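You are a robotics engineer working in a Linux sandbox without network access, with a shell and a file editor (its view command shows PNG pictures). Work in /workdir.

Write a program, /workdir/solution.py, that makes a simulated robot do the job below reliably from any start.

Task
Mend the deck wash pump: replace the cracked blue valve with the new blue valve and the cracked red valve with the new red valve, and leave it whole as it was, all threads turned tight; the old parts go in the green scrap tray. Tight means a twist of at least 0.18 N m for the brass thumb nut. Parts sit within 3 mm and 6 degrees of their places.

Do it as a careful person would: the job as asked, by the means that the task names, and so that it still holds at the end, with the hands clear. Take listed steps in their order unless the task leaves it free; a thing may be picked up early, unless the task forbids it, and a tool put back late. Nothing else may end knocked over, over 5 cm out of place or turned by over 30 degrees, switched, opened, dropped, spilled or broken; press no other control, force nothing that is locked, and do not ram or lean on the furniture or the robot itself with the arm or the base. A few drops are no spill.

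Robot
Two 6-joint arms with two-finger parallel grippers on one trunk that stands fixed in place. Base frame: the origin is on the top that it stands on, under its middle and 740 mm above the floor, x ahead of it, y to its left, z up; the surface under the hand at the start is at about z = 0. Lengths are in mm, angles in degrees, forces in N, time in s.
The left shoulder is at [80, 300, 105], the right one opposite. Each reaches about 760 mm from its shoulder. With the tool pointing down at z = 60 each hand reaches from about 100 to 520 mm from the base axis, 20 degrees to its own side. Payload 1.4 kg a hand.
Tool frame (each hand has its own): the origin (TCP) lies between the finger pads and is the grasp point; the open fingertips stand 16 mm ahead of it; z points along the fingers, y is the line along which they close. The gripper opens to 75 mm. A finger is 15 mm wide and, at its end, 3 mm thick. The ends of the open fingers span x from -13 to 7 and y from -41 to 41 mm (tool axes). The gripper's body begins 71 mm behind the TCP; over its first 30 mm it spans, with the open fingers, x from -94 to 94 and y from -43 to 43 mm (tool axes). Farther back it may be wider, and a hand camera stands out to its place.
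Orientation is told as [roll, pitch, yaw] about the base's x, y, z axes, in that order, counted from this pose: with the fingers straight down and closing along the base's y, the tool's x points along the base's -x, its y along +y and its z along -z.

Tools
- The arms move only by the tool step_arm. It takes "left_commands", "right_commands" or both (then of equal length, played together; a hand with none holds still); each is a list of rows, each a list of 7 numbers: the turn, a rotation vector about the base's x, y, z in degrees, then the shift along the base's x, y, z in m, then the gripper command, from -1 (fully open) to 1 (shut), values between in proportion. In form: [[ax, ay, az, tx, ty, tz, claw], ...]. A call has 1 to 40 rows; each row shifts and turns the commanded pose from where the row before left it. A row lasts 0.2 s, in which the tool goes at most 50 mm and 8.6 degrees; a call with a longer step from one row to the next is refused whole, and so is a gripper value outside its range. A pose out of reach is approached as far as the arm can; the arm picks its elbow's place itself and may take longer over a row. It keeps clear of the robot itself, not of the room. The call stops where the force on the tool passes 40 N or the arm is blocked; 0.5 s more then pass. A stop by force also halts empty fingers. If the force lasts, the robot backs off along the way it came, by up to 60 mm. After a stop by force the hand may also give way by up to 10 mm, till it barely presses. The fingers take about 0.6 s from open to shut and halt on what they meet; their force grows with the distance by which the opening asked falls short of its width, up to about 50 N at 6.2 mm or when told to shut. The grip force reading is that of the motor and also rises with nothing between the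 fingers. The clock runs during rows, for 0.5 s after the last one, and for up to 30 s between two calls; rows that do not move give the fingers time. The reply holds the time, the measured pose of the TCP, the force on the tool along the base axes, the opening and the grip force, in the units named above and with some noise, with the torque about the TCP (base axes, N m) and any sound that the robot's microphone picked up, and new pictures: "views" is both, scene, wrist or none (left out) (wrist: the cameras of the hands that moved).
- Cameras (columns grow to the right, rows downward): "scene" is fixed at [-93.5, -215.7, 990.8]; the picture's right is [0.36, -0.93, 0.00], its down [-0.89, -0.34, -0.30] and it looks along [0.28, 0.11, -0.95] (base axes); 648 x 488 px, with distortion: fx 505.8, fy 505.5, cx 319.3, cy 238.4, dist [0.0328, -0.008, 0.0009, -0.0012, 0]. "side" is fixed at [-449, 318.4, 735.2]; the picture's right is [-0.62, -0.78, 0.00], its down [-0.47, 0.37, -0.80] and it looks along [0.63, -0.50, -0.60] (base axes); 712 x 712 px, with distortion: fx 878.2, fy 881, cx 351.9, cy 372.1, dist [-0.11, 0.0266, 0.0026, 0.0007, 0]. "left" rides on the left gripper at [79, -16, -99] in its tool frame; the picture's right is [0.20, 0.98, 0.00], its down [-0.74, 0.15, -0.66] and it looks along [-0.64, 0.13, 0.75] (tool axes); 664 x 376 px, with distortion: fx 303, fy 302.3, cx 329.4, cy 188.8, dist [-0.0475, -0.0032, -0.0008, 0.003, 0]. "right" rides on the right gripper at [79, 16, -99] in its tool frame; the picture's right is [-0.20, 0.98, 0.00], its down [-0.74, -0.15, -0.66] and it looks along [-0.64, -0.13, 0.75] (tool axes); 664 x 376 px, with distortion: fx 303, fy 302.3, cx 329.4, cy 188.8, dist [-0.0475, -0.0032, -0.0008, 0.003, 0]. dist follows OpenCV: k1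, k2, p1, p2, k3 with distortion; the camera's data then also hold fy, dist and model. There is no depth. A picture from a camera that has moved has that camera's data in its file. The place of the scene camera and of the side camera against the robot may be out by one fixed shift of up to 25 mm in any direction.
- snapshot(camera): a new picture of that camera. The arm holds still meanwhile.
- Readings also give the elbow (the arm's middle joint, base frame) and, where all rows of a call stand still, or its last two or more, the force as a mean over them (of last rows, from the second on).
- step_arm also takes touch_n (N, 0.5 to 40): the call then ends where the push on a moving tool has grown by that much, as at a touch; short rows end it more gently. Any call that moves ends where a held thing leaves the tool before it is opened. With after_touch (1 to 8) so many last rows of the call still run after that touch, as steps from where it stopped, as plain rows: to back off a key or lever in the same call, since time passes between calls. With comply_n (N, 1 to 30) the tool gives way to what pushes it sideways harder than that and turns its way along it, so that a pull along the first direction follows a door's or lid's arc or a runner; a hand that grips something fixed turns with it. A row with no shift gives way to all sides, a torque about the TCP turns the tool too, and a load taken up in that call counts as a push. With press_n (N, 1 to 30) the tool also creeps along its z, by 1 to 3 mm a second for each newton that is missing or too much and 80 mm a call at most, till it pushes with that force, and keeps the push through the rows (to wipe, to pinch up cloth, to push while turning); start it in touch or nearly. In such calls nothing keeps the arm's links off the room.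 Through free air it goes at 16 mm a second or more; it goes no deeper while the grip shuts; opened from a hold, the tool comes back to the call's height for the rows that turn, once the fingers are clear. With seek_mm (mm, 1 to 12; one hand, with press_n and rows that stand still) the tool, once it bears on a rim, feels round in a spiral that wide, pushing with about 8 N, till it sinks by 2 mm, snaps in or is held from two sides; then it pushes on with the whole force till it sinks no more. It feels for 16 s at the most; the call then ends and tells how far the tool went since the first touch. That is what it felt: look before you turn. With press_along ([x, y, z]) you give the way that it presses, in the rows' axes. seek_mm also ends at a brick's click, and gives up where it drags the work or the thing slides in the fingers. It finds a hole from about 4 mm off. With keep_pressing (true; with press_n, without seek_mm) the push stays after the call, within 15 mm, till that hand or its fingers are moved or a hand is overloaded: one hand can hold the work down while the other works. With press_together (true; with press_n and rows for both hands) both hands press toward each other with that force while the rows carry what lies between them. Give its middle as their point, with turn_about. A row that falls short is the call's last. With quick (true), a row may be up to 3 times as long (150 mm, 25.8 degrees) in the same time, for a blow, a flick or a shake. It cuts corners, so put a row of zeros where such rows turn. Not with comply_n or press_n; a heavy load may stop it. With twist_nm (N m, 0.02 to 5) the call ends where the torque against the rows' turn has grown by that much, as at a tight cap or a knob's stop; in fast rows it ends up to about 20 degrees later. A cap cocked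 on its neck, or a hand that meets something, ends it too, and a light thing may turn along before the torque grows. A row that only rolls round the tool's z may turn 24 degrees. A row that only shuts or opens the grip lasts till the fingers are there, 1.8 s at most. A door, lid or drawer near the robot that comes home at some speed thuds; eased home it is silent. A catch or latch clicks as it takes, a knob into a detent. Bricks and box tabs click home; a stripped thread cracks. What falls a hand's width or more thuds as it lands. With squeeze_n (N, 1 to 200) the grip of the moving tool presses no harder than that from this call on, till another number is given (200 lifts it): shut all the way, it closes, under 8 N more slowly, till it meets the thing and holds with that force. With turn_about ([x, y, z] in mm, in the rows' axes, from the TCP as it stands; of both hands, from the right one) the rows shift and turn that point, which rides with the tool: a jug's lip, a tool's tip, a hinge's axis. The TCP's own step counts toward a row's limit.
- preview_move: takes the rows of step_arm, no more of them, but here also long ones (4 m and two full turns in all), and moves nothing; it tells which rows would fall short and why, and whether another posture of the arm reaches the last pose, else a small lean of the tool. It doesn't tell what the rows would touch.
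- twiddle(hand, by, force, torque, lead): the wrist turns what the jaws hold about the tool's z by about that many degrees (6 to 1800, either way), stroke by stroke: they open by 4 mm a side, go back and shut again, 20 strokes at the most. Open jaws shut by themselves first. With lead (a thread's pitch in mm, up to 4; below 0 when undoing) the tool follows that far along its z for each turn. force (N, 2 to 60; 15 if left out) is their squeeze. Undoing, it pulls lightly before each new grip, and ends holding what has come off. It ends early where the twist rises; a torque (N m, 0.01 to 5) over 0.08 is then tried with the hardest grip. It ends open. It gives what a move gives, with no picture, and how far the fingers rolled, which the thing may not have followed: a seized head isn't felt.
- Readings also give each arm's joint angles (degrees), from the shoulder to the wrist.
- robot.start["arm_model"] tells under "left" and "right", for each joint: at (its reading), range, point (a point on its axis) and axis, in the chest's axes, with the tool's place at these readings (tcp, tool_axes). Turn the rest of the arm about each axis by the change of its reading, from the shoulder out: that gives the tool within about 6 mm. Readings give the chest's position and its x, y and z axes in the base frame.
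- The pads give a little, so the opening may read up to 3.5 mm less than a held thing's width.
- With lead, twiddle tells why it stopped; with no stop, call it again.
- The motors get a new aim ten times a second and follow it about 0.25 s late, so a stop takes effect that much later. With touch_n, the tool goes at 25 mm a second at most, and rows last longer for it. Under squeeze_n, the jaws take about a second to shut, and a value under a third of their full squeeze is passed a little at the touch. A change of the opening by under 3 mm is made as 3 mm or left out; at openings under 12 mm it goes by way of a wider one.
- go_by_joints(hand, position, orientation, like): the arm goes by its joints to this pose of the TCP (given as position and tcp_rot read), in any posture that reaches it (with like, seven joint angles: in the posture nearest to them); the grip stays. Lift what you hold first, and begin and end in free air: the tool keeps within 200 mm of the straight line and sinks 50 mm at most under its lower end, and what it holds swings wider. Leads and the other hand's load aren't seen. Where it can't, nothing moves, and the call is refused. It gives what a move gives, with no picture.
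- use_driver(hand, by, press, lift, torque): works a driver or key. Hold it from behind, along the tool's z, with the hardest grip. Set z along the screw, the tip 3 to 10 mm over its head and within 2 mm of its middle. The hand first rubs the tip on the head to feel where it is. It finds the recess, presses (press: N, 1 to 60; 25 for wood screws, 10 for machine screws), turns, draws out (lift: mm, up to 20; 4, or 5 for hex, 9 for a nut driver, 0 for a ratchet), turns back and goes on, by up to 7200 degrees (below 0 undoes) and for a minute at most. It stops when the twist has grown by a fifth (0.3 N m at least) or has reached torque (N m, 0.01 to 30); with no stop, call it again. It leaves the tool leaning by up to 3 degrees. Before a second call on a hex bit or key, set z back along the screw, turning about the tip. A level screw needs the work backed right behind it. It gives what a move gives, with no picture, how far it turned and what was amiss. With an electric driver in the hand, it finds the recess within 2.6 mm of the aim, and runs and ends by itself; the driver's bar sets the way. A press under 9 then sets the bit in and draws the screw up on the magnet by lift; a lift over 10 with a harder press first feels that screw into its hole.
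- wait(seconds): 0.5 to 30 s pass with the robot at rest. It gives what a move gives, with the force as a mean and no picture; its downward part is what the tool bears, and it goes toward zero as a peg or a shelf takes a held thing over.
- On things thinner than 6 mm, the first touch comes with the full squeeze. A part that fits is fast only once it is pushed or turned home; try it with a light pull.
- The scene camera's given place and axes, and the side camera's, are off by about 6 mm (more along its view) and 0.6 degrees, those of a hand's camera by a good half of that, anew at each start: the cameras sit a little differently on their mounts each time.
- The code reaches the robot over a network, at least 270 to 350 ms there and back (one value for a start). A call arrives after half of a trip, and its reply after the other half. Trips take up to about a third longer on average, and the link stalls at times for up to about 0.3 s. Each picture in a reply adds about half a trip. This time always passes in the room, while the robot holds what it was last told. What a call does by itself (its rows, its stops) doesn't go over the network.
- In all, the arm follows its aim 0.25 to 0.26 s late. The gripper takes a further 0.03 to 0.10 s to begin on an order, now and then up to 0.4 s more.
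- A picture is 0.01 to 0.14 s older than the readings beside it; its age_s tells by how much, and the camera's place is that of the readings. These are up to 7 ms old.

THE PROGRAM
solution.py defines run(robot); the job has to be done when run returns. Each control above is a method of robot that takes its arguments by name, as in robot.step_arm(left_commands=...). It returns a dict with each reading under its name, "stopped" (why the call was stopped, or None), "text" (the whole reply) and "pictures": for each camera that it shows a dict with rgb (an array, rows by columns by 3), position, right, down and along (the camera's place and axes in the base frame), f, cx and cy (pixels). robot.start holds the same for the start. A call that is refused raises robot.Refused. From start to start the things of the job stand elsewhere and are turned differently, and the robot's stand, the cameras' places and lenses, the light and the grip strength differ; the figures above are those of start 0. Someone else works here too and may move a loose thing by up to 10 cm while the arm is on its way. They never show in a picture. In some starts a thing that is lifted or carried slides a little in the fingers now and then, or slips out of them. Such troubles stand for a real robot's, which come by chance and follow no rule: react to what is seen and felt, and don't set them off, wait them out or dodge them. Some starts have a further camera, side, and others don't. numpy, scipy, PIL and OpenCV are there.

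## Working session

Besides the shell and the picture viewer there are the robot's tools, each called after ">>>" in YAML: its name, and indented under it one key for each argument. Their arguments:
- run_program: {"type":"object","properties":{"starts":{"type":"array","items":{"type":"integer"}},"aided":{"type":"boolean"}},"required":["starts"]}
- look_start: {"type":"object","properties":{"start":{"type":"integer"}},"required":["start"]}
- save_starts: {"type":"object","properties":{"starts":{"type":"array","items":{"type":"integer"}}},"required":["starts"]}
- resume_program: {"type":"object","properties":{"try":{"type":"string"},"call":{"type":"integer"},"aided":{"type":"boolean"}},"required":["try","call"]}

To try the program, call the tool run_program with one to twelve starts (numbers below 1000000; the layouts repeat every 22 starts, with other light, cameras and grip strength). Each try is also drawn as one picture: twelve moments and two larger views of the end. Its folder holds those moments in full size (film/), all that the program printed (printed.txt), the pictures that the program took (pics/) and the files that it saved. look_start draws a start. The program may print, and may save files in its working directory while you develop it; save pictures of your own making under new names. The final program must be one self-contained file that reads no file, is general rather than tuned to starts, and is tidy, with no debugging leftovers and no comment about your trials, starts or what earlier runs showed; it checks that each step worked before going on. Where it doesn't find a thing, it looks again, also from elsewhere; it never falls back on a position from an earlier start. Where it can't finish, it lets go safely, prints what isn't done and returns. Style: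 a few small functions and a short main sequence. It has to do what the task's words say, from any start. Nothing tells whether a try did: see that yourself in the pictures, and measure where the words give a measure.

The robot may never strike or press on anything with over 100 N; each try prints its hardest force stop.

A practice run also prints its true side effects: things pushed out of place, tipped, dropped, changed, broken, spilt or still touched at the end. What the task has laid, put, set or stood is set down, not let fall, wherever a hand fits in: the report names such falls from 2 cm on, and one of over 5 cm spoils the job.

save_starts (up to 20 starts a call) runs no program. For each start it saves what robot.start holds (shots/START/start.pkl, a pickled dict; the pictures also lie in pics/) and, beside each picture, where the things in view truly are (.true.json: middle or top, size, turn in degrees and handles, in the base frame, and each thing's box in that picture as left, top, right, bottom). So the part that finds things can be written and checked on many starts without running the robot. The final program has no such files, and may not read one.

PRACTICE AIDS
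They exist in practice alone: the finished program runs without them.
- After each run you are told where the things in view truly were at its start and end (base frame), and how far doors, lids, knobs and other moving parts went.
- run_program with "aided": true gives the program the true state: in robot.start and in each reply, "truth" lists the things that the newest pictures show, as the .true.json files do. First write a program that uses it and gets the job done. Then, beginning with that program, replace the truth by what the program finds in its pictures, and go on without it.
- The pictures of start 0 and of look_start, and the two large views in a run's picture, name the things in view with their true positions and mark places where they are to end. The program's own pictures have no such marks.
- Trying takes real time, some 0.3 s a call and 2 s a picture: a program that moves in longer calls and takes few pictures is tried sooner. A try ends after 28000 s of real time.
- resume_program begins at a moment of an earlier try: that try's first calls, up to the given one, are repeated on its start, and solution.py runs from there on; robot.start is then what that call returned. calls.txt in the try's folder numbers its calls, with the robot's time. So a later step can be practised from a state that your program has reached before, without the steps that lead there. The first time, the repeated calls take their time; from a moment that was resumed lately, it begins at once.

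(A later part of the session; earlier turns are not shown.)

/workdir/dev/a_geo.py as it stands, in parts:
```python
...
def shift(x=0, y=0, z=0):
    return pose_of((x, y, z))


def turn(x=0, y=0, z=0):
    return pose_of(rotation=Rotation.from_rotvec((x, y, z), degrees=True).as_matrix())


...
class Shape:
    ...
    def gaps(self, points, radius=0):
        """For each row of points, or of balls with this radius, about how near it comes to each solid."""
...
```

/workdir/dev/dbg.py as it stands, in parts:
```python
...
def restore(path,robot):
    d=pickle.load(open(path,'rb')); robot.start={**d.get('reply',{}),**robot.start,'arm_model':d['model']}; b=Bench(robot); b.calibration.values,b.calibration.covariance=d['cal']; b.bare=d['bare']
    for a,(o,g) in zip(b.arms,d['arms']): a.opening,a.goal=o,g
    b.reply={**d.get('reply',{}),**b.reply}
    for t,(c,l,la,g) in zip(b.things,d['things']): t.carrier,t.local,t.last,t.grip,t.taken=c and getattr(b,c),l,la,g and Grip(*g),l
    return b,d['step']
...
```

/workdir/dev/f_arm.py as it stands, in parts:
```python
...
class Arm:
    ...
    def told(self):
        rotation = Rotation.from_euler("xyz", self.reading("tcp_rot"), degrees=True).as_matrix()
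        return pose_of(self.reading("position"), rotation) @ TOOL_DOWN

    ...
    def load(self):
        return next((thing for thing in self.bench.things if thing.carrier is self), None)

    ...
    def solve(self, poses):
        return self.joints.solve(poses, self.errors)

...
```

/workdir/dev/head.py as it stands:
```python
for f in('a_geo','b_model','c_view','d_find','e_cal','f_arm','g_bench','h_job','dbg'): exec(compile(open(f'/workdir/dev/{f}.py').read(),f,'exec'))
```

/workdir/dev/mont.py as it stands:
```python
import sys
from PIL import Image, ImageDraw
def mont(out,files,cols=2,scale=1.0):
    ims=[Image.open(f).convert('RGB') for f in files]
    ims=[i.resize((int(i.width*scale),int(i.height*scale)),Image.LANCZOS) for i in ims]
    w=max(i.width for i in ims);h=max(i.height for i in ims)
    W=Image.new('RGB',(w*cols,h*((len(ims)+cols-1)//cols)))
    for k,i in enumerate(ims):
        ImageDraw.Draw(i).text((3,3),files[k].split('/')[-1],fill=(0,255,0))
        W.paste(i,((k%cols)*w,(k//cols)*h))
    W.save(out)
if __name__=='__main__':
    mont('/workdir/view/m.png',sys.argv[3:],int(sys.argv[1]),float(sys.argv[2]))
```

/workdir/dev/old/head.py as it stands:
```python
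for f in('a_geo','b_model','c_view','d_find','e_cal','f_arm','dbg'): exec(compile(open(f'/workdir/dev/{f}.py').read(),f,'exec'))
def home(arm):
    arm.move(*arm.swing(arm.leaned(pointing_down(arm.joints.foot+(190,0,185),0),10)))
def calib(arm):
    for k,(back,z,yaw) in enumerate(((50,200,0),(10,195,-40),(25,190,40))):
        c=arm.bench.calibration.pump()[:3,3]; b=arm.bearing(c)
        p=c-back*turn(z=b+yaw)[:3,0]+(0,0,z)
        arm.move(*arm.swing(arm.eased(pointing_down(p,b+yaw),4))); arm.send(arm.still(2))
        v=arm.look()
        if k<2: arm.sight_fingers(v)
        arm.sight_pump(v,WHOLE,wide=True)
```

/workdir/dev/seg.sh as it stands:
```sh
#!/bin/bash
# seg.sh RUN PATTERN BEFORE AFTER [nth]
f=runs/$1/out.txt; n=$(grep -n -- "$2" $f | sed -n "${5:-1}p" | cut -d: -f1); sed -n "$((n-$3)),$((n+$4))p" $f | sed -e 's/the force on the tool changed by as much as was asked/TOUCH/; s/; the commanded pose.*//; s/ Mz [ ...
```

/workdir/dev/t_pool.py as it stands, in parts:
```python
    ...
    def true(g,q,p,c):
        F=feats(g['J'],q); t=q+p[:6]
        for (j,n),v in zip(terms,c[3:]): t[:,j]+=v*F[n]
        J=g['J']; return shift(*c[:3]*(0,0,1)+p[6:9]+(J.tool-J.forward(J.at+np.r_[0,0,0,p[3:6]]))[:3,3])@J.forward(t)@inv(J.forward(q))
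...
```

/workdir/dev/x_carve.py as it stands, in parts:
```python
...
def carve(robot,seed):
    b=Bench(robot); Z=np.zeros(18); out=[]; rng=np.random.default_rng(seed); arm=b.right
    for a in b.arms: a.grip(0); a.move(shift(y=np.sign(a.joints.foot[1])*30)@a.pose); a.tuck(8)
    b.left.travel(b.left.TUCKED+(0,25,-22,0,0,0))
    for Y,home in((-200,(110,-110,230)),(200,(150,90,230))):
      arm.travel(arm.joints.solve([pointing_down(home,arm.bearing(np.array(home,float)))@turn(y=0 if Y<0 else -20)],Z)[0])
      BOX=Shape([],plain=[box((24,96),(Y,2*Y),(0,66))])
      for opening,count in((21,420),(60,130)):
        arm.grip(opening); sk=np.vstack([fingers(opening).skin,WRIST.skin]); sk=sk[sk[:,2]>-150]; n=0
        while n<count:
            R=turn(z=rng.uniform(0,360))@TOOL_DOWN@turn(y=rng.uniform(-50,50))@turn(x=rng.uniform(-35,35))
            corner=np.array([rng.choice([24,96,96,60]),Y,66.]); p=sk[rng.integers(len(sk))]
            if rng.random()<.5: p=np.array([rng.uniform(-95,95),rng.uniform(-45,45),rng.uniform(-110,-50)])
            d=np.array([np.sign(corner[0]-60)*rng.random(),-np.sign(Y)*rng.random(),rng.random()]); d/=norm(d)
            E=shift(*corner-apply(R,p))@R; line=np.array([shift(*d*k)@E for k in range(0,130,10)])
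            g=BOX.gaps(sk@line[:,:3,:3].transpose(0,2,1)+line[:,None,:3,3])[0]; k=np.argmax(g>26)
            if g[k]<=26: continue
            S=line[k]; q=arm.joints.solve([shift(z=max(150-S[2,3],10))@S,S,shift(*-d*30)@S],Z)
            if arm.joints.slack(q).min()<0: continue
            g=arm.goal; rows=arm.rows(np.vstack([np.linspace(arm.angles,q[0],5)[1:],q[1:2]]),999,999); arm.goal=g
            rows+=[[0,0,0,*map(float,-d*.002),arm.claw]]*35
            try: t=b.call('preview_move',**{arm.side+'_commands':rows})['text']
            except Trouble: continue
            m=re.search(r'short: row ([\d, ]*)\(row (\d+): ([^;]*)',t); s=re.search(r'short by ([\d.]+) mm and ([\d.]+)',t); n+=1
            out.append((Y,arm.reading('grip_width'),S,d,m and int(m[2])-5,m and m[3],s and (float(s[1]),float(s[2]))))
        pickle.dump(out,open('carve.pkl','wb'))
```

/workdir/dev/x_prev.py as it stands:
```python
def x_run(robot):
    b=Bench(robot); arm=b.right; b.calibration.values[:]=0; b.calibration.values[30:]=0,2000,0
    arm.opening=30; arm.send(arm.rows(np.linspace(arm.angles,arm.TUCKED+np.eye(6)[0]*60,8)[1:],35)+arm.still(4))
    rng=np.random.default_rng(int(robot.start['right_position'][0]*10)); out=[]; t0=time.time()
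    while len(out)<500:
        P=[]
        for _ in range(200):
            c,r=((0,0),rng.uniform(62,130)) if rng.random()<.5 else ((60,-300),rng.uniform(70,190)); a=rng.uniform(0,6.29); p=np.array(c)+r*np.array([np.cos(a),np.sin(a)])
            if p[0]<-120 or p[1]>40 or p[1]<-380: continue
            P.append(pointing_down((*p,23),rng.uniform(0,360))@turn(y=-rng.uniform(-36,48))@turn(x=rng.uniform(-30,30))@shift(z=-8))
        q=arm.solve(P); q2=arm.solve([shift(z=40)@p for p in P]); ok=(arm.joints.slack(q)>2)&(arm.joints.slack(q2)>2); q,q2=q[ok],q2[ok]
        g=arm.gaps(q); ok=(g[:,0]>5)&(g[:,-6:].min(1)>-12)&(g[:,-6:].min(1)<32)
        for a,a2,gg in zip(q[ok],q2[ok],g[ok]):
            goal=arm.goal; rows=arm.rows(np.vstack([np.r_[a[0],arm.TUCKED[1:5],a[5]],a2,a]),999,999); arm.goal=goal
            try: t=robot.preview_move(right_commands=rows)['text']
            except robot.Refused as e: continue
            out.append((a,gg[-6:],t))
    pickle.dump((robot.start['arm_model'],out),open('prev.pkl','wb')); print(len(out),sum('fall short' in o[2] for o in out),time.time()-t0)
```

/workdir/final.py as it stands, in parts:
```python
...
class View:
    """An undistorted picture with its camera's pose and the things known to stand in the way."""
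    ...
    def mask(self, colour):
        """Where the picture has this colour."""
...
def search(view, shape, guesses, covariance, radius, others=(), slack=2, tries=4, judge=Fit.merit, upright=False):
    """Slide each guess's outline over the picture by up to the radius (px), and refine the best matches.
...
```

```bash
cd /workdir; python dev/mont.py 2>&1 | head -3; cat dev/crop.py | head -20; python dev/crop.py 3 330 1 runs/033_start116/dbg/d117.jpg runs/033_start116/dbg/d123.jpg runs/033_start116/dbg/d128.jpg; n=$(grep -n 'd128 #275' runs/033_start116/out.txt | head -1 | cut -d: -f1); sed -n "$((n)),$((n+70))p" runs/033_start116/out.txt | grep -vE '^  #' | cut -c1-150 | head -40
```

```text
Traceback (most recent call last):
  File "/workdir/dev/mont.py", line 13, in <module>
    mont('/workdir/view/m.png',sys.argv[3:],int(sys.argv[1]),float(sys.argv[2]))
import sys,cv2,numpy as np
# crop.py cols size zoom file... : crops round the green overlay
cols,size,zoom=int(sys.argv[1]),int(sys.argv[2]),float(sys.argv[3]); out=[]
for f in sys.argv[4:]:
    im=cv2.imread(f); g=(im[...,1].astype(int)-np.maximum(im[...,0],im[...,2])>90); v,u=np.nonzero(g)
    c=(np.median(u),np.median(v)) if len(u) else (im.shape[1]/2,im.shape[0]/2)
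    t=cv2.resize(cv2.getRectSubPix(im,(size,size),c),None,fx=zoom,fy=zoom,interpolation=cv2.INTER_CUBIC); cv2.putText(t,f.split('/')[1][4:]+' '+f[-8:-4],(2,12),0,.45,(0,255,255)); out.append(t)
out+=[out[0]*0]*(-len(out)%cols); cv2.imwrite('/workdir/view/m.png',np.vstack([np.hstack(out[i:i+cols]) for i in range(0,len(out),cols)]))
[d128 #275] new blue valve 0.37 24 col 0.48 t0 d [ 0.93 -1.55 -0.  ] true [171.0, 6.0, 103.0] y165 t0 err [ 1.5  1.6 -0.5]
[d129 #275] new blue valve 0.29 26 col 0.42 t0 d [1.6  1.96 2.19] true [171.0, 6.0, 103.0] y165 t0 err [-1.  -5.7 11.7]
[d130 #275] new blue valve 0.24 15 col 0.43 t90 d [12.65 -4.24  1.94] true [171.0, 6.0, 103.0] y165 t0 err [ 0.5  0.3 10.7]
[d131 #275] new blue valve 0.40 23 col 0.41 t110 d [11.7  -2.95  1.41] true [171.0, 6.0, 103.0] y165 t0 err [1.1 0.6 9.2]
[d132 #275] new blue valve 0.18 10 col 0.39 t180 d [ 0.31 -1.87 -0.91] true [171.0, 6.0, 103.0] y165 t0 err [-2.3 -9.5  7.8]
[d133 #280] pump right 0.56 133 [-0.04 -0.06 -0.05 -0.04  0.66  0.18]
[d134 #280] new blue valve 0.34 26 col 0.44 t0 d [-1.11  0.7   0.  ] true [171.0, 6.0, 103.0] y165 t0 err [ 0.5  2.3 -0.5]
[d135 #280] new blue valve 0.34 26 col 0.44 t0 d [-0.17 -0.85  0.  ] true [171.0, 6.0, 103.0] y165 t0 err [ 0.5  2.3 -0.5]
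[d136 #280] new blue valve 0.26 28 col 0.37 t0 d [0.45 1.6  0.66] true [171.0, 6.0, 103.0] y165 t0 err [-3.5 -6.2 10.2]
[d137 #280] new blue valve 0.28 25 col 0.44 t90 d [19.52  1.61  1.99] true [171.0, 6.0, 103.0] y165 t0 err [-8.9 -2.7 10.7]
[d138 #280] new blue valve 0.25 15 col 0.44 t110 d [12.29 -2.64  1.1 ] true [171.0, 6.0, 103.0] y165 t0 err [-1.   1.1  8.9]
[d139 #280] new blue valve 0.26 16 col 0.40 t180 d [ 1.28  1.24 -0.93] true [171.0, 6.0, 103.0] y165 t0 err [-2.6 -6.6  7.8]
[d140 #280] new blue valve 0.34 26 col 0.44 t0 d [-1.11  0.7   0.  ] true [171.0, 6.0, 103.0] y165 t0 err [ 0.5  2.3 -0.5]
TROUBLE the new blue valve is not where it was
[d141 #287] bare
[d142 #287] new blue valve 0.00 0 col 0.00 t0 d [0. 0. 0.] true [171.0, 6.0, 103.0] y165 t0 err [ 0.7  3.2 -0.5]
[d143 #290] bare
[d144 #290] new blue valve 0.32 13 col 0.72 t0 d [ 3.5  -3.73 -0.  ] true [171.0, 6.0, 103.0] y165 t0 err [ 4.2 -0.6 -0.5]
[d145 #290] new blue valve 0.31 16 col 0.69 t0 d [ 0.29 -0.89  0.35] true [171.0, 6.0, 103.0] y165 t0 err [12.1 -9.7  9.8]
[d146 #290] new blue valve 0.28 10 col 0.69 t90 d [16.19 -4.43  0.46] true [171.0, 6.0, 103.0] y165 t0 err [ 8.5 -2.9  9.2]
[d147 #290] new blue valve 0.22 8 col 0.71 t110 d [12.6  -4.84  0.7 ] true [171.0, 6.0, 103.0] y165 t0 err [10.7 -2.1  8.5]
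[d148 #290] new blue valve 0.32 10 col 0.68 t180 d [ 1.84 -2.05 -1.6 ] true [171.0, 6.0, 103.0] y165 t0 err [ 13.7 -10.9   7.1]
[d149 #290] new blue valve 0.13 6 col 0.22 t0 d [-0.53 -1.6  -0.41] true [171.0, 6.0, 103.0] y165 t0 err [-26.  -15.8   9.1]
[d150 #290] new blue valve 0.19 6 col 0.29 t90 d [30.49 -8.49 -1.61] true [171.0, 6.0, 103.0] y165 t0 err [-18.8 -17.5   7.1]
[d151 #290] new blue valve 0.15 5 col 0.26 t110 d [22.1  -9.09 -0.67] true [171.0, 6.0, 103.0] y165 t0 err [-16.9 -11.7   7.1]
[d152 #290] new blue valve 0.09 3 col 0.16 t180 d [-8.02  6.58  1.95] true [171.0, 6.0, 103.0] y165 t0 err [-33.4  -7.6  10.6]
[d153 #294] new blue valve 0.37 28 col 0.85 t0 d [ 0.04 -0.69  0.  ] true [171.0, 6.0, 103.0] y165 t0 err [ 0.7  2.5 -0.5]
[d154 #294] new blue valve 0.25 27 col 0.82 t0 d [-0.41 -0.71  0.11] true [171.0, 6.0, 103.0] y165 t0 err [-7.   0.8  9.6]
[d155 #294] new blue valve 0.18 18 col 0.78 t90 d [20.92  2.14 -2.79] true [171.0, 6.0, 103.0] y165 t0 err [-9.5 -1.5  5.9]
[d156 #294] new blue valve 0.31 22 col 0.84 t110 d [ 6.73 -1.49  1.8 ] true [171.0, 6.0, 103.0] y165 t0 err [-0.1  2.7  9.6]
[d157 #294] new blue valve 0.40 25 col 0.78 t180 d [-2.36 -0.87 -5.71] true [171.0, 6.0, 103.0] y165 t0 err [-8.9  0.6  3. ]
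[d158 #297] pump right 0.47 214 [-0.07  0.33  0.07 -0.58  0.03 -0.05]
[d159 #297] new blue valve 0.34 27 col 0.82 t0 d [-0.91  0.43 -0.  ] true [171.0, 6.0, 103.0] y165 t0 err [-0.3  2.8 -0.5]
TROUBLE the new blue valve is not where it was
KEEP 7 at call 299 t 686.3 real 1179 cpu 118
STEP 7 scrap cracked red valve
[d160 #303] pump right 0.54 135 [ 0.03  0.01 -0.18  0.13  1.75 -0.21]
[d161 #303] cracked red valve 0.40 29 col 0.80 t0 d [ 0.98 -0.98  0.  ] true [167.0, -40.0, 103.0] y-96 t0 err [ 1.6  2.3 -0.5]
[d162 #306] pump right 0.49 157 [ 0.1  -0.07 -0.07  0.52  0.36 -0.12]
[d163 #306] cracked red valve 0.37 29 col 0.77 t0 d [-0.65  0.07  0.  ] true [167.0, -40.0, 103.0] y-96 t0 err [ 1.   2.5 -0.5]
```

View /workdir/view/m.png

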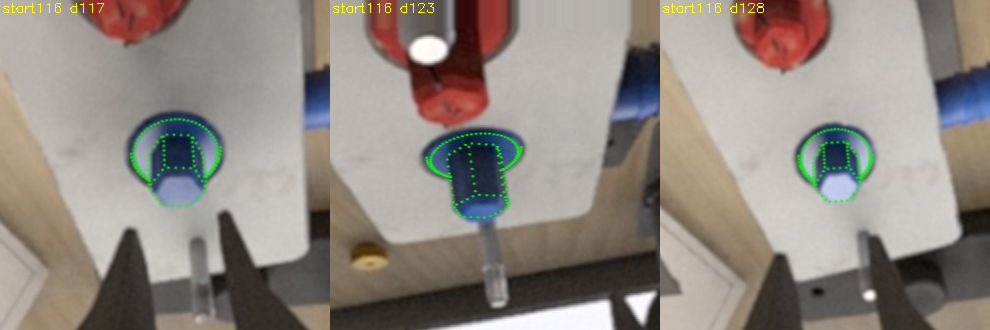

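```bash
cd /workdir; cat > /tmp/q.py <<'EOF'
import os,sys; os.makedirs('/tmp/off',exist_ok=True); os.chdir('/tmp/off'); exec(open('/workdir/dev/head.py').read())
f=open('/workdir/runs/033_start116/log.pkl','rb'); pickle.load(f)
for i in range(261): n,k,r=pickle.load(f)
v=View(r['pictures']['right']); im=cv2.imread('/workdir/runs/033_start116/dbg/d117.jpg'); g=(im[...,1].astype(int)-np.maximum(im[...,0],im[...,2])>90); vv,uu=np.nonzero(g); u0,v0=int(np.median(uu)/2),int(np.median(vv)/2)
for du,dv in [(0,17),(0,0),(14,0),(-14,0),(12,8),(-12,8),(0,-14),(40,0),(-40,0),(0,50)]: print(du,dv,v.smooth[v0+dv,u0+du].round(),v.hues[v0+dv,u0+du],v.mask('blue')[v0+dv,u0+du],v.mask('glare')[v0+dv,u0+du])
EOF
python /tmp/q.py; for s in 123 127 129; do W=150 bash dev/seg.sh 033_start$s 'pump is not where' 14 0 | grep -E 'pump (left|right)|TROUBLE|line up' ; echo; done; W=150 bash dev/seg.sh 033_start121 'no room for this' 12 14
```

```text
0 17 [115. 125. 166.] [-0.08 -0.27] False False
0 0 [14. 26. 51.] [-0.43 -0.59] True False
14 0 [19. 32. 65.] [-0.4  -0.62] True False
-14 0 [111. 119. 150.] [-0.06 -0.22] False False
12 8 [ 98. 110. 152.] [-0.1  -0.32] False False
-12 8 [85. 84. 82.] [0.02 0.01] False False
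0 -14 [10. 20. 45.] [-0.48 -0.65] True False
40 0 [165. 161. 156.] [0.03 0.03] False True
-40 0 [169. 164. 157.] [0.03 0.04] False True
0 50 [189. 184. 177.] [0.02 0.04] False True
[d136 #313] pump left 0.56 18 [-0.19  0.   -0.06  0.13  0.1  -0.07]
line up pump head [-0.15  0.19 -0.2  -1.11 -0.79  7.71]
[d138 #316] pump left 0.49 17 [0.04 0.05 0.05 0.23 0.48 0.02]
[d139 #320] pump left 0.62 59 [-0.16  0.17  0.17 -0.25 -0.96 -0.63]
[d140 #323] pump left 0.67 73 [ 0.36  0.15 -0.51  0.37  0.03  0.29]
TROUBLE the pump is not where it was

[d138 #339] pump left 0.54 16 [-0.02  0.   -0.06  0.06  0.41 -0.02]
[d139 #343] pump left 0.66 55 [-0.06  0.29  0.39 -0.59 -0.97 -0.37]
[d140 #346] pump left 0.70 64 [-0.09  0.07 -0.61  0.96  0.08 -0.78]
TROUBLE the pump is not where it was

[d142 #319] pump left 0.50 16 [-0.01 -0.06 -0.05 -0.31 -0.04 -0.01]
[d143 #323] pump left 0.63 20 [-0.03  0.05 -0.21 -0.12 -0.57 -0.07]
[d144 #326] pump left 0.53 51 [-0.12 -0.23 -0.29  0.36 -0.53  0.23]
[d145 #329] pump left 0.61 68 [ 0.02  0.13  0.38 -0.45 -1.56  0.07]
TROUBLE the pump is not where it was

set down cracked red valve [0.75 0.29 7.88] tilt 0.0
  #257 step r 1  t593.9 p[229.6, -221.2, 33.5] F[0.5, -0.5, -0.2] w18.9 
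  #258 step r 4  t595.6 p[229.7, -222.1, 57.5] F[-1.0, 0.4, -0.4] w18.9 
[d106 #259] cracked red valve 0.49 49 col 0.82 t0 d [-0.03 -0.24  7.14] true [230.0, -218.0, 17.0] y-105 t0 err [-1.  -2.  -0.2]
  #260 step r 13  t600.0 p[229.3, -221.5, 138.1] F[-1.8, -0.6, -2.2] w18.9 
KEEP 8 at call 260 t 600.0 real 1011 cpu 78
STEP 8 mount new red valve
  #262 step r 15  t630.4 p[101.3, -181.2, 84.8] F[0.4, -0.7, 0.2] w18.9 
  #263 step r 2 {'touch_n': 10} t631.6 p[99.3, -181.2, 84.2] F[1.1, 1.4, 0.7] w18.9 
  #264 step r 2 {'touch_n': 10} t632.9 p[99.5, -181.2, 84.1] F[0.1, 0.1, 0.0] w18.9 
  #265 step r 2 {'touch_n': 10} t634.2 p[99.7, -180.4, 84.2] F[-0.9, -0.4, 0.0] w18.9 
[d107 #266] new red valve 0.44 35 col 0.97 t0 d [-8.63  2.99  0.46] true [87.0, -175.0, 13.0] y-128 t0 err [-3.2 -0.4 -1. ]
TROUBLE there is no room for this grasp on the new red valve
  #267 step r 1  t636.5 p[100.2, -180.0, 84.4] F[-0.7, 0.1, -0.4] w41.9 
  #268 step r 5  t638.4 p[100.5, -180.2, 123.5] F[-0.5, -0.3, -0.5] w41.9 
  #269 preview 7 short: row 4, 5, 6, 7 (row 4: the arm would meet the robot's body; short by 3.0 mm and 0.0 degrees; no clear posture reaches the
  #270 preview 17 short: row 14, 15, 16, 17 (row 14: the arm would meet the robot's body; short by 3.0 mm and 0.0 degrees; no clear posture reache
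  #271 preview 22 short: row 20, 21, 22 (row 20: the arm would meet the robot's body; short by 7.0 mm and 5.0 degrees; no clear posture reaches th
  #272 preview 20 short: row 18, 19, 20 (row 18: the arm would meet the robot's body; short by 9.0 mm and 7.0 degrees; no clear posture reaches th
  #273 preview 6 short: row 4, 5, 6 (row 4: the arm would meet the robot's body; short by 9.0 mm and 0.0 degrees; no clear posture reaches the la
  #274 preview 16 short: row 14, 15, 16 (row 14: the arm would meet the robot's body; short by 7.0 mm and 0.0 degrees; no clear posture reaches th
  #275 preview 22 short: row 20, 21, 22 (row 20: the arm would meet the robot's body; short by 8.0 mm and 5.0 degrees; no clear posture reaches th
  #276 preview 19 short: row 17, 18, 19 (row 17: the arm would meet the robot's body; short by 8.0 mm and 7.0 degrees; no clear posture reaches th
  #277 preview 6 short: row 4, 5, 6 (row 4: the arm would meet the robot's body; short by 5.0 mm and 2.0 degrees; no clear posture reaches the la
  #278 preview 15 short: row 13, 14, 15 (row 13: the arm would meet the robot's body; short by 8.0 mm and 2.0 degrees; no clear posture reaches th
  #279 preview 18 short: row 16, 17, 18 (row 16: the arm would meet the robot's body; short by 9.0 mm and 2.0 degrees; no clear posture reaches th
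  #280 preview 22 short: row 20, 21, 22 (row 20: the arm would meet the robot's body; short by 9.0 mm and 2.0 degrees; no clear posture reaches th
```

```bash
cd /workdir; n=$(grep -n 'no room for this' runs/033_start121/out.txt | head -1 | cut -d: -f1); sed -n "$n,\$p" runs/033_start121/out.txt | grep -vE 'preview' | cut -c1-130 | head -24; sed -n "$n,\$p" runs/033_start121/out.txt | awk '/TROUBLE/{print c; c=0} /preview/{c++}' | tr '\n' ' '; echo; grep -h 'grasp miss' runs/*start{11,33,55,77,121}/out.txt 2>/dev/null| tail -12 | cut -c1-120; cat dev/t_route.py; sed -n 1,200p dev/e_cal.py | head -130
```

```text
TROUBLE there is no room for this grasp on the new red valve
  #267 step r 1  t636.5 p[100.2, -180.0, 84.4] F[-0.7, 0.1, -0.4] Mz -0.03 w41.9 
  #268 step r 5  t638.4 p[100.5, -180.2, 123.5] F[-0.5, -0.3, -0.5] Mz -0.01 w41.9 
TROUBLE the right hand finds no way in for the new red valve
  #342 step r 1  t698.6 p[100.8, -180.0, 124.0] F[0.2, 0.9, 1.6] Mz -0.01 w41.9 
  #343 step r 4  t700.3 p[100.5, -180.6, 142.9] F[0.0, 0.2, 0.0] Mz 0.0 w41.9 
  #345 step r 8  t703.3 p[225.7, -299.0, 195.0] F[-1.5, -0.2, -1.0] Mz -0.02 w41.9 
  #347 step r 14  t707.6 p[132.5, -564.0, 203.8] F[0.7, 1.7, -0.9] Mz 0.0 w41.9 
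TROUBLE the left hand finds no way in for the new red valve
  #348 step l 1  t729.0 p[227.9, 298.9, 194.7] F[0.3, 0.1, 0.1] Mz 0.03 w42.5 
TROUBLE the right hand finds no way in for the new red valve
  #424 step r 1  t794.9 p[132.8, -564.2, 203.8] F[0.1, 0.8, -0.1] Mz -0.01 w41.9 
  #426 step r 14  t799.1 p[228.8, -301.5, 196.3] F[0.4, -0.3, -0.6] Mz 0.03 w41.9 
  #428 step r 14  t803.4 p[130.5, -562.8, 204.0] F[-0.6, 1.4, -0.8] Mz 0.02 w41.9 
TROUBLE the left hand finds no way in for the new red valve
  #429 step l 1  t824.2 p[227.9, 298.9, 194.7] F[0.1, 0.3, -0.1] Mz 0.0 w42.5 
TROUBLE the right hand finds no way in for the new red valve
  #505 step r 1  t892.1 p[130.4, -562.6, 203.2] F[-0.4, 0.3, 0.0] Mz 0.04 w41.9 
  #507 step r 14  t896.4 p[229.0, -300.9, 195.6] F[0.0, 0.8, 0.6] Mz 0.0 w41.9 
  #509 step r 14  t900.6 p[129.4, -564.1, 203.5] F[-0.2, 1.2, -1.0] Mz 0.0 w41.9 
TROUBLE the left hand finds no way in for the new red valve
  #510 step l 1  t922.9 p[228.0, 298.8, 194.7] F[0.5, -0.2, 0.6] Mz 0.0 w42.5 
TROUBLE the right hand finds no way in for the new red valve
  #586 step r 1  t991.3 p[129.5, -564.6, 203.5] F[-0.4, 0.1, 0.5] Mz -0.02 w41.9 
 73 0 75 0 75 0 75 0 75 0 75 
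grasp miss [-0.12 -0.55  0.19 -1.17  0.64  0.17] lean [-24.  -0.] lift 135
grasp miss [ 0.01  0.24 -0.05  0.75 -0.25 -0.92] lean [12. -0.] lift 48
grasp miss [ 0.11 -0.22  0.12 -0.36 -0.45 -0.23] lean [-0. -0.] lift 75
grasp miss [-0.05  0.08  0.13  0.48  0.51  0.14] lean [12. -0.] lift 135
grasp miss [-0.13  0.15 -0.1  -0.2   0.41 -0.37] lean [-0. -0.] lift 105
grasp miss [-0.04 -0.29 -0.16 -0.93  0.2  -0.99] lean [-0. -0.] lift 105
grasp miss [-0.04  0.19 -0.3  -0.28  0.38 -0.73] lean [35. -0.] lift 135
grasp miss [ 0.07 -0.03  0.03  0.25 -0.18 -0.91] lean [12. -8.] lift 135
grasp miss [ 0.15  0.08  0.05  0.45 -0.74 -0.  ] lean [12. -0.] lift 40
grasp miss [-0.04  0.14  0.05  0.15 -0.35  0.1 ] lean [12. -0.] lift 52
grasp miss [-0.19 -0.48  0.1  -1.   -0.37 -0.24] lean [-24.  -0.] lift 105
grasp miss [ 0.03  0.11 -0.11  0.47 -0.33  0.26] lean [12. -0.] lift 52
import os,sys,glob,re; os.makedirs('/tmp/off',exist_ok=True); os.chdir('/tmp/off'); exec(open('/workdir/dev/head.py').read())
run='032_start124'; L=lib.load(run); B,_=restore(f'/workdir/runs/{run}/state11.pkl',type('R',(),{'start':L[0][2]})()); arm=B.right; nut=B.nuts[1]; nut.grip=NUT_GRIP
for i in range(len(L)):
    if i<=507: B.reply.update(L[i][2])
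nut.put(shift(294,-69)); nut.put(nut.pose,arm)
for n in(508,510,512):
    B.reply.update(L[n][2]); arm.goal=arm.told; goal=arm.solve([over_stud(arm,nut,25,SWEEP)])[0]; print(n,arm.angles,arm.pose[:3,3],goal,arm.joints.slack(goal))
    start=arm.angles; first,last=(np.r_[e[0],arm.TUCKED[1:5],e[5]] for e in(start,goal)); square=[np.r_[e[0],arm.TUCKED[1:]] for e in(start,goal)]
    for vias in([],[first],[last],[first,last],square):
        S=[start,*vias,goal]; way=np.vstack([np.linspace(a,b,12) for a,b in zip(S,S[1:])]); g=arm.gaps(way); bad=np.flatnonzero(g.min(0)<=np.minimum(g[[0,-1]].min(0)-1,7)); print('  ',bad,g.min(0)[bad],g.argmin(0)[bad],g[0][bad])
print(B.leaflet.pose[:3,3],yaw_of(B.leaflet.pose))
# ---------------------------------------------------------------- where the hands truly are

class Joints:
    """An arm's kinematics in the base frame."""

    def __init__(self, model, chest):
        self.used = [i for i, axis in enumerate(model["axis"]) if any(axis)]
        self.at, self.range, axes, points = (np.array(model[key], float)[self.used] for key in ("at", "range", "axis", "point"))
        axes, self.points = axes / norm(axes, axis=1, keepdims=True), points + chest
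        self.foot, self.sense = self.points[0] * (1, 1, 0), axes[0, 2]
        self.tool = pose_of(model["tcp"] + chest, Rotation.from_matrix(np.transpose(model["tool_axes"])).as_matrix())
        self.screws = np.zeros((6, 4, 4))
        self.screws[:, :3, :3], self.screws[:, :3, 3] = np.cross(np.eye(3), axes[:, None]), np.cross(self.points, axes)

    def links(self, angles):
        """How each link has moved from where the model tells it."""
        turns = np.radians(angles - self.at)[..., None, None]
        moves = np.eye(4) + np.sin(turns) * self.screws + (1 - np.cos(turns)) * (self.screws @ self.screws)
        return list(itertools.accumulate(np.moveaxis(moves, -3, 0), np.matmul))

    def forward(self, angles):
        return self.links(angles)[-1] @ self.tool

    def bent(self, angles, errors):
        """The tool's true pose at these readings, given six joint offsets, three joints' sag and the miss in the first posture."""
        reach = (norm(self.forward(angles)[..., :2, 3] - self.foot[:2], axis=-1) - 280) / 100
        lean = (180 - angles[..., 1:4].sum(-1)) / 20
        true = angles + errors[:6]
        true[..., 1:4] += np.stack([reach, reach, lean], -1) * errors[6:9]
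        return shift(*errors[9:12] + (self.tool - self.forward(self.at + errors[:6]))[:3, 3]) @ self.forward(true)

    def correction(self, angles, errors):
        return self.bent(angles, errors) @ inv(self.forward(angles))

    def solve(self, poses, errors):
        """The readings at which the tool truly has these poses, elbow up; far out of range where there are none."""
        poses = np.asarray(poses)
        bearing = heading((poses @ (-44, 0, -166, 1))[:, :3].T - self.foot[:, None])
        angles = np.tile([0.0, 0, 115, 65, 90, 0], (len(poses), 1))
        angles[:, 0], angles[:, 5] = self.sense * bearing, self.sense * wrap(bearing - heading(-poses[:, :, 0].T))
        nudges, back = np.vstack([np.zeros(6), np.eye(6) * 0.01]), inv(poses)[:, None]
        busy = np.arange(len(poses))
        for _ in range(14):
            misses = to_twist(back[busy] @ self.bent(angles[busy, None] + nudges, errors))
            slope = (misses[:, 1:] - misses[:, :1]) / 0.01
            step = np.linalg.solve(slope @ slope.transpose(0, 2, 1) + 1e-6 * np.eye(6), slope @ misses[:, 0, :, None])[..., 0]
            angles[busy] -= step * 30 / np.maximum(np.abs(step).max(1, keepdims=True), 30)
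            busy = busy[norm(misses[:, 0], axis=1) > 0.3]
            if not len(busy):
                break
        angles[busy] = 180
        return angles

    def slack(self, angles):
        """By how many degrees the joints stay inside their ranges."""
        return np.minimum(angles - self.range[:, 0], self.range[:, 1] - angles).min(-1)


class Calibration:
    """A Kalman filter for both arms' joint errors and camera mounts and for the pump's place."""

    MEAN = np.array([0.4, 0.2, 0.1, 0, 0, 0, 0.12, 0.08, 0, 0, 0, -3.5] + [0] * 6)
    SIGMA = np.array([0.7, 0.5, 0.5, 2.5, 2, 3, 0.1, 0.1, 0.1, 2.5, 2.5, 1.5, 0.25, 0.25, 0.25, 3, 3, 3])
    DRIFT = spread(*([0.03] * 6 + [0] * 12) * 2, 0.05, 0.1, 0.1)
    PLAY = spread(0.1, 0.1, 0.12, 0.35, 0.35, 0.3)

    def __init__(self, joints):
        self.joints = joints
        self.values = np.r_[self.MEAN, self.MEAN, 0, 0, 0]
        self.covariance = spread(*self.SIGMA, *self.SIGMA, 0, 0, 0)

    def move_pump(self, pose, doubt):
        """Let the pump stand about here, give or take so many millimetres more."""
        self.values[-3:] = heading(pose[:, 0]), *pose[:2, 3]
        self.covariance[-3:, -3:] += spread(doubt / 3, doubt, doubt)

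    def errors(self, side, values=None):
        return (self.values if values is None else values)[18 * (side == "left"):][:18]

    def pump(self, values=None):
        yaw, x, y = (self.values if values is None else values)[-3:]
        return shift(x, y) @ turn(z=yaw)

    def camera(self, side, angles, told, values=None):
        errors = self.errors(side, values)
        return self.joints[side].correction(angles, errors) @ told @ from_twist(errors[12:])

    def slopes(self, function):
        """A function of the values and its derivatives by them."""
        here = function(self.values)
        return here, np.array([function(self.values + d) - here for d in np.eye(len(self.values)) * 1e-3]).T / 1e-3

    def expect(self, predict, tool):
        """The covariance of the pump's predicted pose in a camera, and the part of it that is the joints' play."""
        back = inv(predict(self.values))
        _, slope = self.slopes(lambda values: to_twist(back @ predict(values)))
        offset = inv(tool) @ self.pump()
        lever = np.array([to_twist(inv(offset) @ from_twist(d) @ offset) for d in np.eye(6) * 1e-3]).T / 1e-3
        play = lever @ self.PLAY @ lever.T
        return slope @ self.covariance @ slope.T + play, play

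    def add(self, predict, seen, noise):
        """Take in a pose seen in a camera, given how the values predict it."""
        before, prior = self.values, self.covariance + self.DRIFT
        for _ in range(3):
            miss, slope = self.slopes(lambda values: to_twist(inv(seen) @ predict(values)))
            miss = miss + slope @ (before - self.values)
            total = slope @ prior @ slope.T + noise
            gain = prior @ slope.T @ inv(total + noise * max(miss @ inv(total) @ miss / 15 - 1, 0))
            self.values = before - gain @ miss
        self.covariance = prior - gain @ slope @ prior
        self.covariance = (self.covariance + self.covariance.T) / 2
```

```bash
cd /workdir; cat > dev/t_121.py <<'EOF'
import os,sys,glob,re; os.makedirs('/tmp/off',exist_ok=True); os.chdir('/tmp/off'); exec(open('/workdir/dev/head.py').read())
run='033_start121'; L=lib.load(run); B,_=restore(f'/workdir/runs/{run}/state8.pkl',type('R',(),{'start':L[0][2]})()); arm=B.right; v=B.new[1]; v.grip=v.grips[0]
v.put(shift(83.8,-175.4)@turn(z=-128))
for i in range(269): B.reply.update(L[i][2])
print(L[269][2]['text'])
print(arm.errors)
for n in list(range(269,342,4)):
    k,r=L[n][1],L[n][2]; R=np.array(k['right_commands']); T=arm.told.copy(); P=[]
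    for w in R: T[:3,:3]=turn(*w[:3])[:3,:3]@T[:3,:3]; T[:3,3]+=w[3:6]*1000; P.append(T.copy())
    m=re.search(r'\(row (\d+)',r['text']); j=int(m.group(1))-1
    q=arm.joints.solve(P,np.r_[np.zeros(18)]); g=arm.gaps(q[[j,-1]],19,v)
    print(n,len(R),j,P[j][:3,3].round(),q[j].round(),'end',q[-1].round(),'lean',np.degrees(np.arcsin(-P[-1][2,:2])).round(),g[0,-25:].round()[[0,1,2,3,4,10]],g[0,-10:].round()[[0,1,3,5,6,8]])
print(arm.joints.points,arm.joints.foot)
EOF
python dev/t_121.py; sed -n 1,200p dev/a_geo.py | grep -n "def gaps" -A14
```

```text
right hand would fall short: row 4, 5, 6, 7 (row 4: the arm would meet the robot's body; short by 3.0 mm and 0.0 degrees; no clear posture reaches the last pose from here)
[ 0.53  1.12 -0.54 -1.94  2.07  2.13  0.02 -0.11  0.15  0.3  -1.69 -4.96 -0.2   0.37 -0.12  1.1   1.44 -0.41]
269 7 3 [  92. -177.   73.] [ 40.  -8. 134.  75.  73.  35.] end [ 40.  -3. 140.  64.  73.  35.] lean [-26.  -2.] [ 57.  45.  57.  44.  69. 402.] [ 86. 104.   1.  91. 109.   3.]
273 6 3 [  89. -176.   66.] [ 40.  -7. 136.  74.  74.  47.] end [ 40.  -4. 140.  66.  74.  47.] lean [-27.   6.] [ 51.  41.  45.  39.  77. 397.] [ 83.  93.   1.  88. 101.   2.]
277 6 3 [  87. -175.   66.] [ 46. -12. 136.  77.  81.  70.] end [ 46.  -9. 140.  69.  81.  70.] lean [-15.  16.] [ 61.  54.  61.  48.  63. 364.] [76. 60.  2. 81. 68.  2.]
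281 23 20 [  96. -180.   61.] [ 75. -15. 133.  79.  77. -96.] end [ 75. -12. 139.  72.  77. -96.] lean [ 15. -16.] [107.  98. 106.  94.  68. 367.] [71. 62.  3. 79. 71.  1.]
285 6 3 [  92. -177.   64.] [ 39.  -7. 136.  74.  74.  46.] end [ 39.  -3. 140.  66.  74.  46.] lean [-27.   6.] [ 50.  39.  43.  36.  77. 398.] [ 83.  94.   2.  88. 101.   3.]
289 22 19 [  90. -178.   62.] [ 74. -12. 132.  73.  77. -50.] end [ 74.  -9. 137.  65.  77. -50.] lean [  1. -18.] [104. 109.  95. 101.  64. 327.] [54. 46.  2. 59. 53.  0.]
293 6 3 [  84. -174.   66.] [ 47. -13. 136.  77.  81.  71.] end [ 47.  -9. 141.  69.  81.  71.] lean [-15.  16.] [ 62.  55.  62.  49.  58. 362.] [74. 58.  3. 80. 69.  2.]
297 19 16 [  90. -176.   63.] [ 83.   5. 124.  77.  89. -23.] end [ 83.   8. 128.  70.  89. -23.] lean [-24. -10.] [119. 124. 110. 115.  29. 297.] [25. 28.  4. 32. 32.  0.]
301 22 19 [  92. -177.   64.] [  65.  -13.  132.   83.   69. -110.] end [  65.  -10.  137.   75.   69. -110.] lean [ 27. -14.] [ 89.  79.  83.  71.  64. 372.] [74. 71.  2. 80. 79.  1.]
305 24 21 [  88. -180.   62.] [ 94.  -8. 132.  70. 103.   1.] end [ 94.  -5. 137.  63. 103.   1.] lean [-14.  13.] [133. 139. 127. 132.  58. 327.] [34. 33.  6. 38. 44.  1.]
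309 20 17 [  90. -177.   65.] [ 62. -16. 134.  80.  65. -98.] end [ 62. -13. 139.  73.  65. -98.] lean [ 27. -15.] [ 85.  73.  85.  72.  68. 362.] [74. 63.  2. 80. 70.  2.]
313 19 16 [  89. -178.   63.] [ 74. -16. 133.  77.  73. -83.] end [ 74. -13. 139.  69.  73. -83.] lean [ 14. -17.] [109.  96. 108.  95.  71. 352.] [67. 54.  2. 72. 63.  1.]
317 21 18 [  91. -175.   67.] [  51.  -12.  133.   85.   58. -113.] end [  51.   -9.  138.   77.   58. -113.] lean [ 38. -12.] [ 62.  56.  62.  49.  56. 371.] [80. 72.  2. 85. 78.  4.]
321 22 19 [  96. -178.   62.] [  64.  -12.  132.   83.   69. -111.] end [  64.   -9.  137.   75.   69. -111.] lean [ 27. -14.] [ 88.  77.  82.  69.  63. 372.] [75. 69.  3. 82. 77.  2.]
325 19 16 [  96. -181.   61.] [ 71. -16. 134.  77.  74. -85.] end [ 71. -13. 139.  70.  74. -85.] lean [ 14. -17.] [107.  94. 101.  94.  69. 355.] [66. 57.  2. 73. 63.  0.]
329 17 14 [  96. -177.   65.] [ 33.   2. 134.  73.  63.  13.] end [ 33.   7. 138.  65.  63.  13.] lean [-35. -15.] [ 43.  47.  26.  19.  73. 404.] [ 93. 111.   1.  97. 115.   4.]
333 6 3 [  93. -176.   66.] [ 36.  -5. 136.  76.  74.  56.] end [ 36.  -1. 140.  68.  74.  56.] lean [-27.  14.] [ 44.  41.  38.  33.  77. 377.] [83. 74.  2. 88. 81.  4.]
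337 6 3 [  93. -175.   66.] [ 43.  -0. 131.  77.  78.  49.] end [ 43.   4. 135.  70.  78.  49.] lean [-27.  14.] [ 50.  43.  44.  37.  66. 384.] [74. 79.  2. 79. 87.  3.]
341 7 4 [  95. -174.   66.] [ 39.   7. 130.  79.  73.  41.] end [ 39.  12. 133.  71.  73.  41.] lean [-37.  12.] [ 36.  35.  31.  30.  65. 389.] [76. 85.  2. 83. 91.  4.]
[[  60.1 -300.1   64.1]
 [  80.1 -300.   105. ]
 [ 191.  -299.5  344.6]
 [ 441.8 -298.4  371.3]
 [ 481.3 -298.3  297.4]
 [ 441.9 -298.3  262. ]] [  60.1 -300.1    0. ]
141:    def gaps(self, points, radius=0):
142-        """For each row of points, or of balls with this radius, about how near it comes to each solid."""
143-        gaps = []
144-        for corners, planes in zip(self.corners, self.planes):
145-            gap = np.maximum(corners.min(0) - points, points - corners.max(0)).max(-1)
146-            near = gap < radius + 25
147-            gap[near] = np.maximum(gap[near], (points[near] @ planes[:, :3].T + planes[:, 3]).max(-1))
148-            gaps.append(gap.min(-1) - radius)
149-        return gaps
150-
151-    @functools.cached_property
152-    def skin(self):
153-        """Points spread over the solids' surfaces, the closer the nearer they are to the origin."""
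154-        points = []
155-        for hull in map(ConvexHull, self.corners):
```

```bash
cd /workdir; cat dev/x_prev.py dev/t_prev10.py | cut -c1-260; grep -h 'new red valve .* true' runs/*_start{11,33,55,77}/out.txt 2>/dev/null | grep -o 'true \[[^]]*13.0\]' | sort | uniq -c | sort -rn | head -5; python - <<'EOF'
import json,glob
for s in range(22):
    T={}
    for f in glob.glob(f'/workdir/shots/{s}/pics/*.true.json'):
        for t in json.load(open(f))['things']:
            if 'centre' in t and t['name'].startswith('new'): T[t['name']]=t['centre']
    import numpy as np
    def d(p): return round(float(min(np.hypot(p[0]-61,max(abs(p[1]+300)-69,0)),999)))
    print(s,[(d(p),round(float(np.hypot(p[0],p[1])))) for p in T.values()],end='; ')
EOF
```

```text
def x_run(robot):
    b=Bench(robot); arm=b.right; b.calibration.values[:]=0; b.calibration.values[30:]=0,2000,0
    arm.opening=30; arm.send(arm.rows(np.linspace(arm.angles,arm.TUCKED+np.eye(6)[0]*60,8)[1:],35)+arm.still(4))
    rng=np.random.default_rng(int(robot.start['right_position'][0]*10)); out=[]; t0=time.time()
    while len(out)<500:
        P=[]
        for _ in range(200):
            c,r=((0,0),rng.uniform(62,130)) if rng.random()<.5 else ((60,-300),rng.uniform(70,190)); a=rng.uniform(0,6.29); p=np.array(c)+r*np.array([np.cos(a),np.sin(a)])
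            if p[0]<-120 or p[1]>40 or p[1]<-380: continue
            P.append(pointing_down((*p,23),rng.uniform(0,360))@turn(y=-rng.uniform(-36,48))@turn(x=rng.uniform(-30,30))@shift(z=-8))
        q=arm.solve(P); q2=arm.solve([shift(z=40)@p for p in P]); ok=(arm.joints.slack(q)>2)&(arm.joints.slack(q2)>2); q,q2=q[ok],q2[ok]
        g=arm.gaps(q); ok=(g[:,0]>5)&(g[:,-6:].min(1)>-12)&(g[:,-6:].min(1)<32)
        for a,a2,gg in zip(q[ok],q2[ok],g[ok]):
            goal=arm.goal; rows=arm.rows(np.vstack([np.r_[a[0],arm.TUCKED[1:5],a[5]],a2,a]),999,999); arm.goal=goal
            try: t=robot.preview_move(right_commands=rows)['text']
            except robot.Refused as e: continue
            out.append((a,gg[-6:],t))
    pickle.dump((robot.start['arm_model'],out),open('prev.pkl','wb')); print(len(out),sum('fall short' in o[2] for o in out),time.time()-t0)
import os,sys,glob,re; os.makedirs('/tmp/off',exist_ok=True); os.chdir('/tmp/off'); exec(open('/workdir/dev/head.py').read())
OUT=pickle.load(open('/workdir/cases/prev9.dat','rb')); S=Counter()
for o in OUT:
    if o['bad'] and 'body' in o['why']:
        m=re.search(r'short by ([\d.]+) mm and ([\d.]+)',o['text']); r=o['bad'][0]; T=o['P'][r]; G=o['P'][-1]
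        if r<len(o['P'])-4: continue
        S[o['run'][-2:],o['side'][0],tuple((G[:2,3]/20).round().astype(int)*20),r-len(o['P']),round(float(m[1])/3)*3,round(float(m[2]))>0]+=1
for k,v in sorted(S.items()):
    if v>4: print(*[tuple(map(int,x)) if isinstance(x,tuple) else x for x in k],v)
print(OUT[[i for i,o in enumerate(OUT) if o['run'][-2:]=='55' and o['bad']][0]]['text'])
     25 true [27.0, -155.0, 13.0]
     21 true [161.0, -158.0, 13.0]
     16 true [161.0, -160.0, 13.0]
     13 true [87.0, -175.0, 13.0]
      5 true [270.0, -139.0, 13.0]
0 [(121, 126), (157, 97)]; 1 [(123, 121), (125, 233)]; 2 [(96, 152), (83, 181)]; 3 [(69, 172), (97, 201)]; 4 [(115, 290), (91, 211)]; 5 [(135, 109), (128, 148)]; 6 [(199, 139), (99, 153)]; 7 [(82, 167), (75, 190)]; 8 [(144, 106), (56, 214)]; 9 [(95, 154), (122, 170)]; 10 [(95, 163), (107, 142)]; 11 [(152, 93), (62, 195)]; 12 [(102, 150), (66, 183)]; 13 [(64, 175), (162, 81)]; 14 [(94, 161), (67, 212)]; 15 [(56, 276), (72, 169)]; 16 [(96, 183), (82, 164)]; 17 [(196, 110), (101, 138)]; 18 [(167, 86), (77, 165)]; 19 [(155, 149), (57, 182)]; 20 [(128, 167), (87, 181)]; 21 [(64, 188), (59, 254)]; 
```

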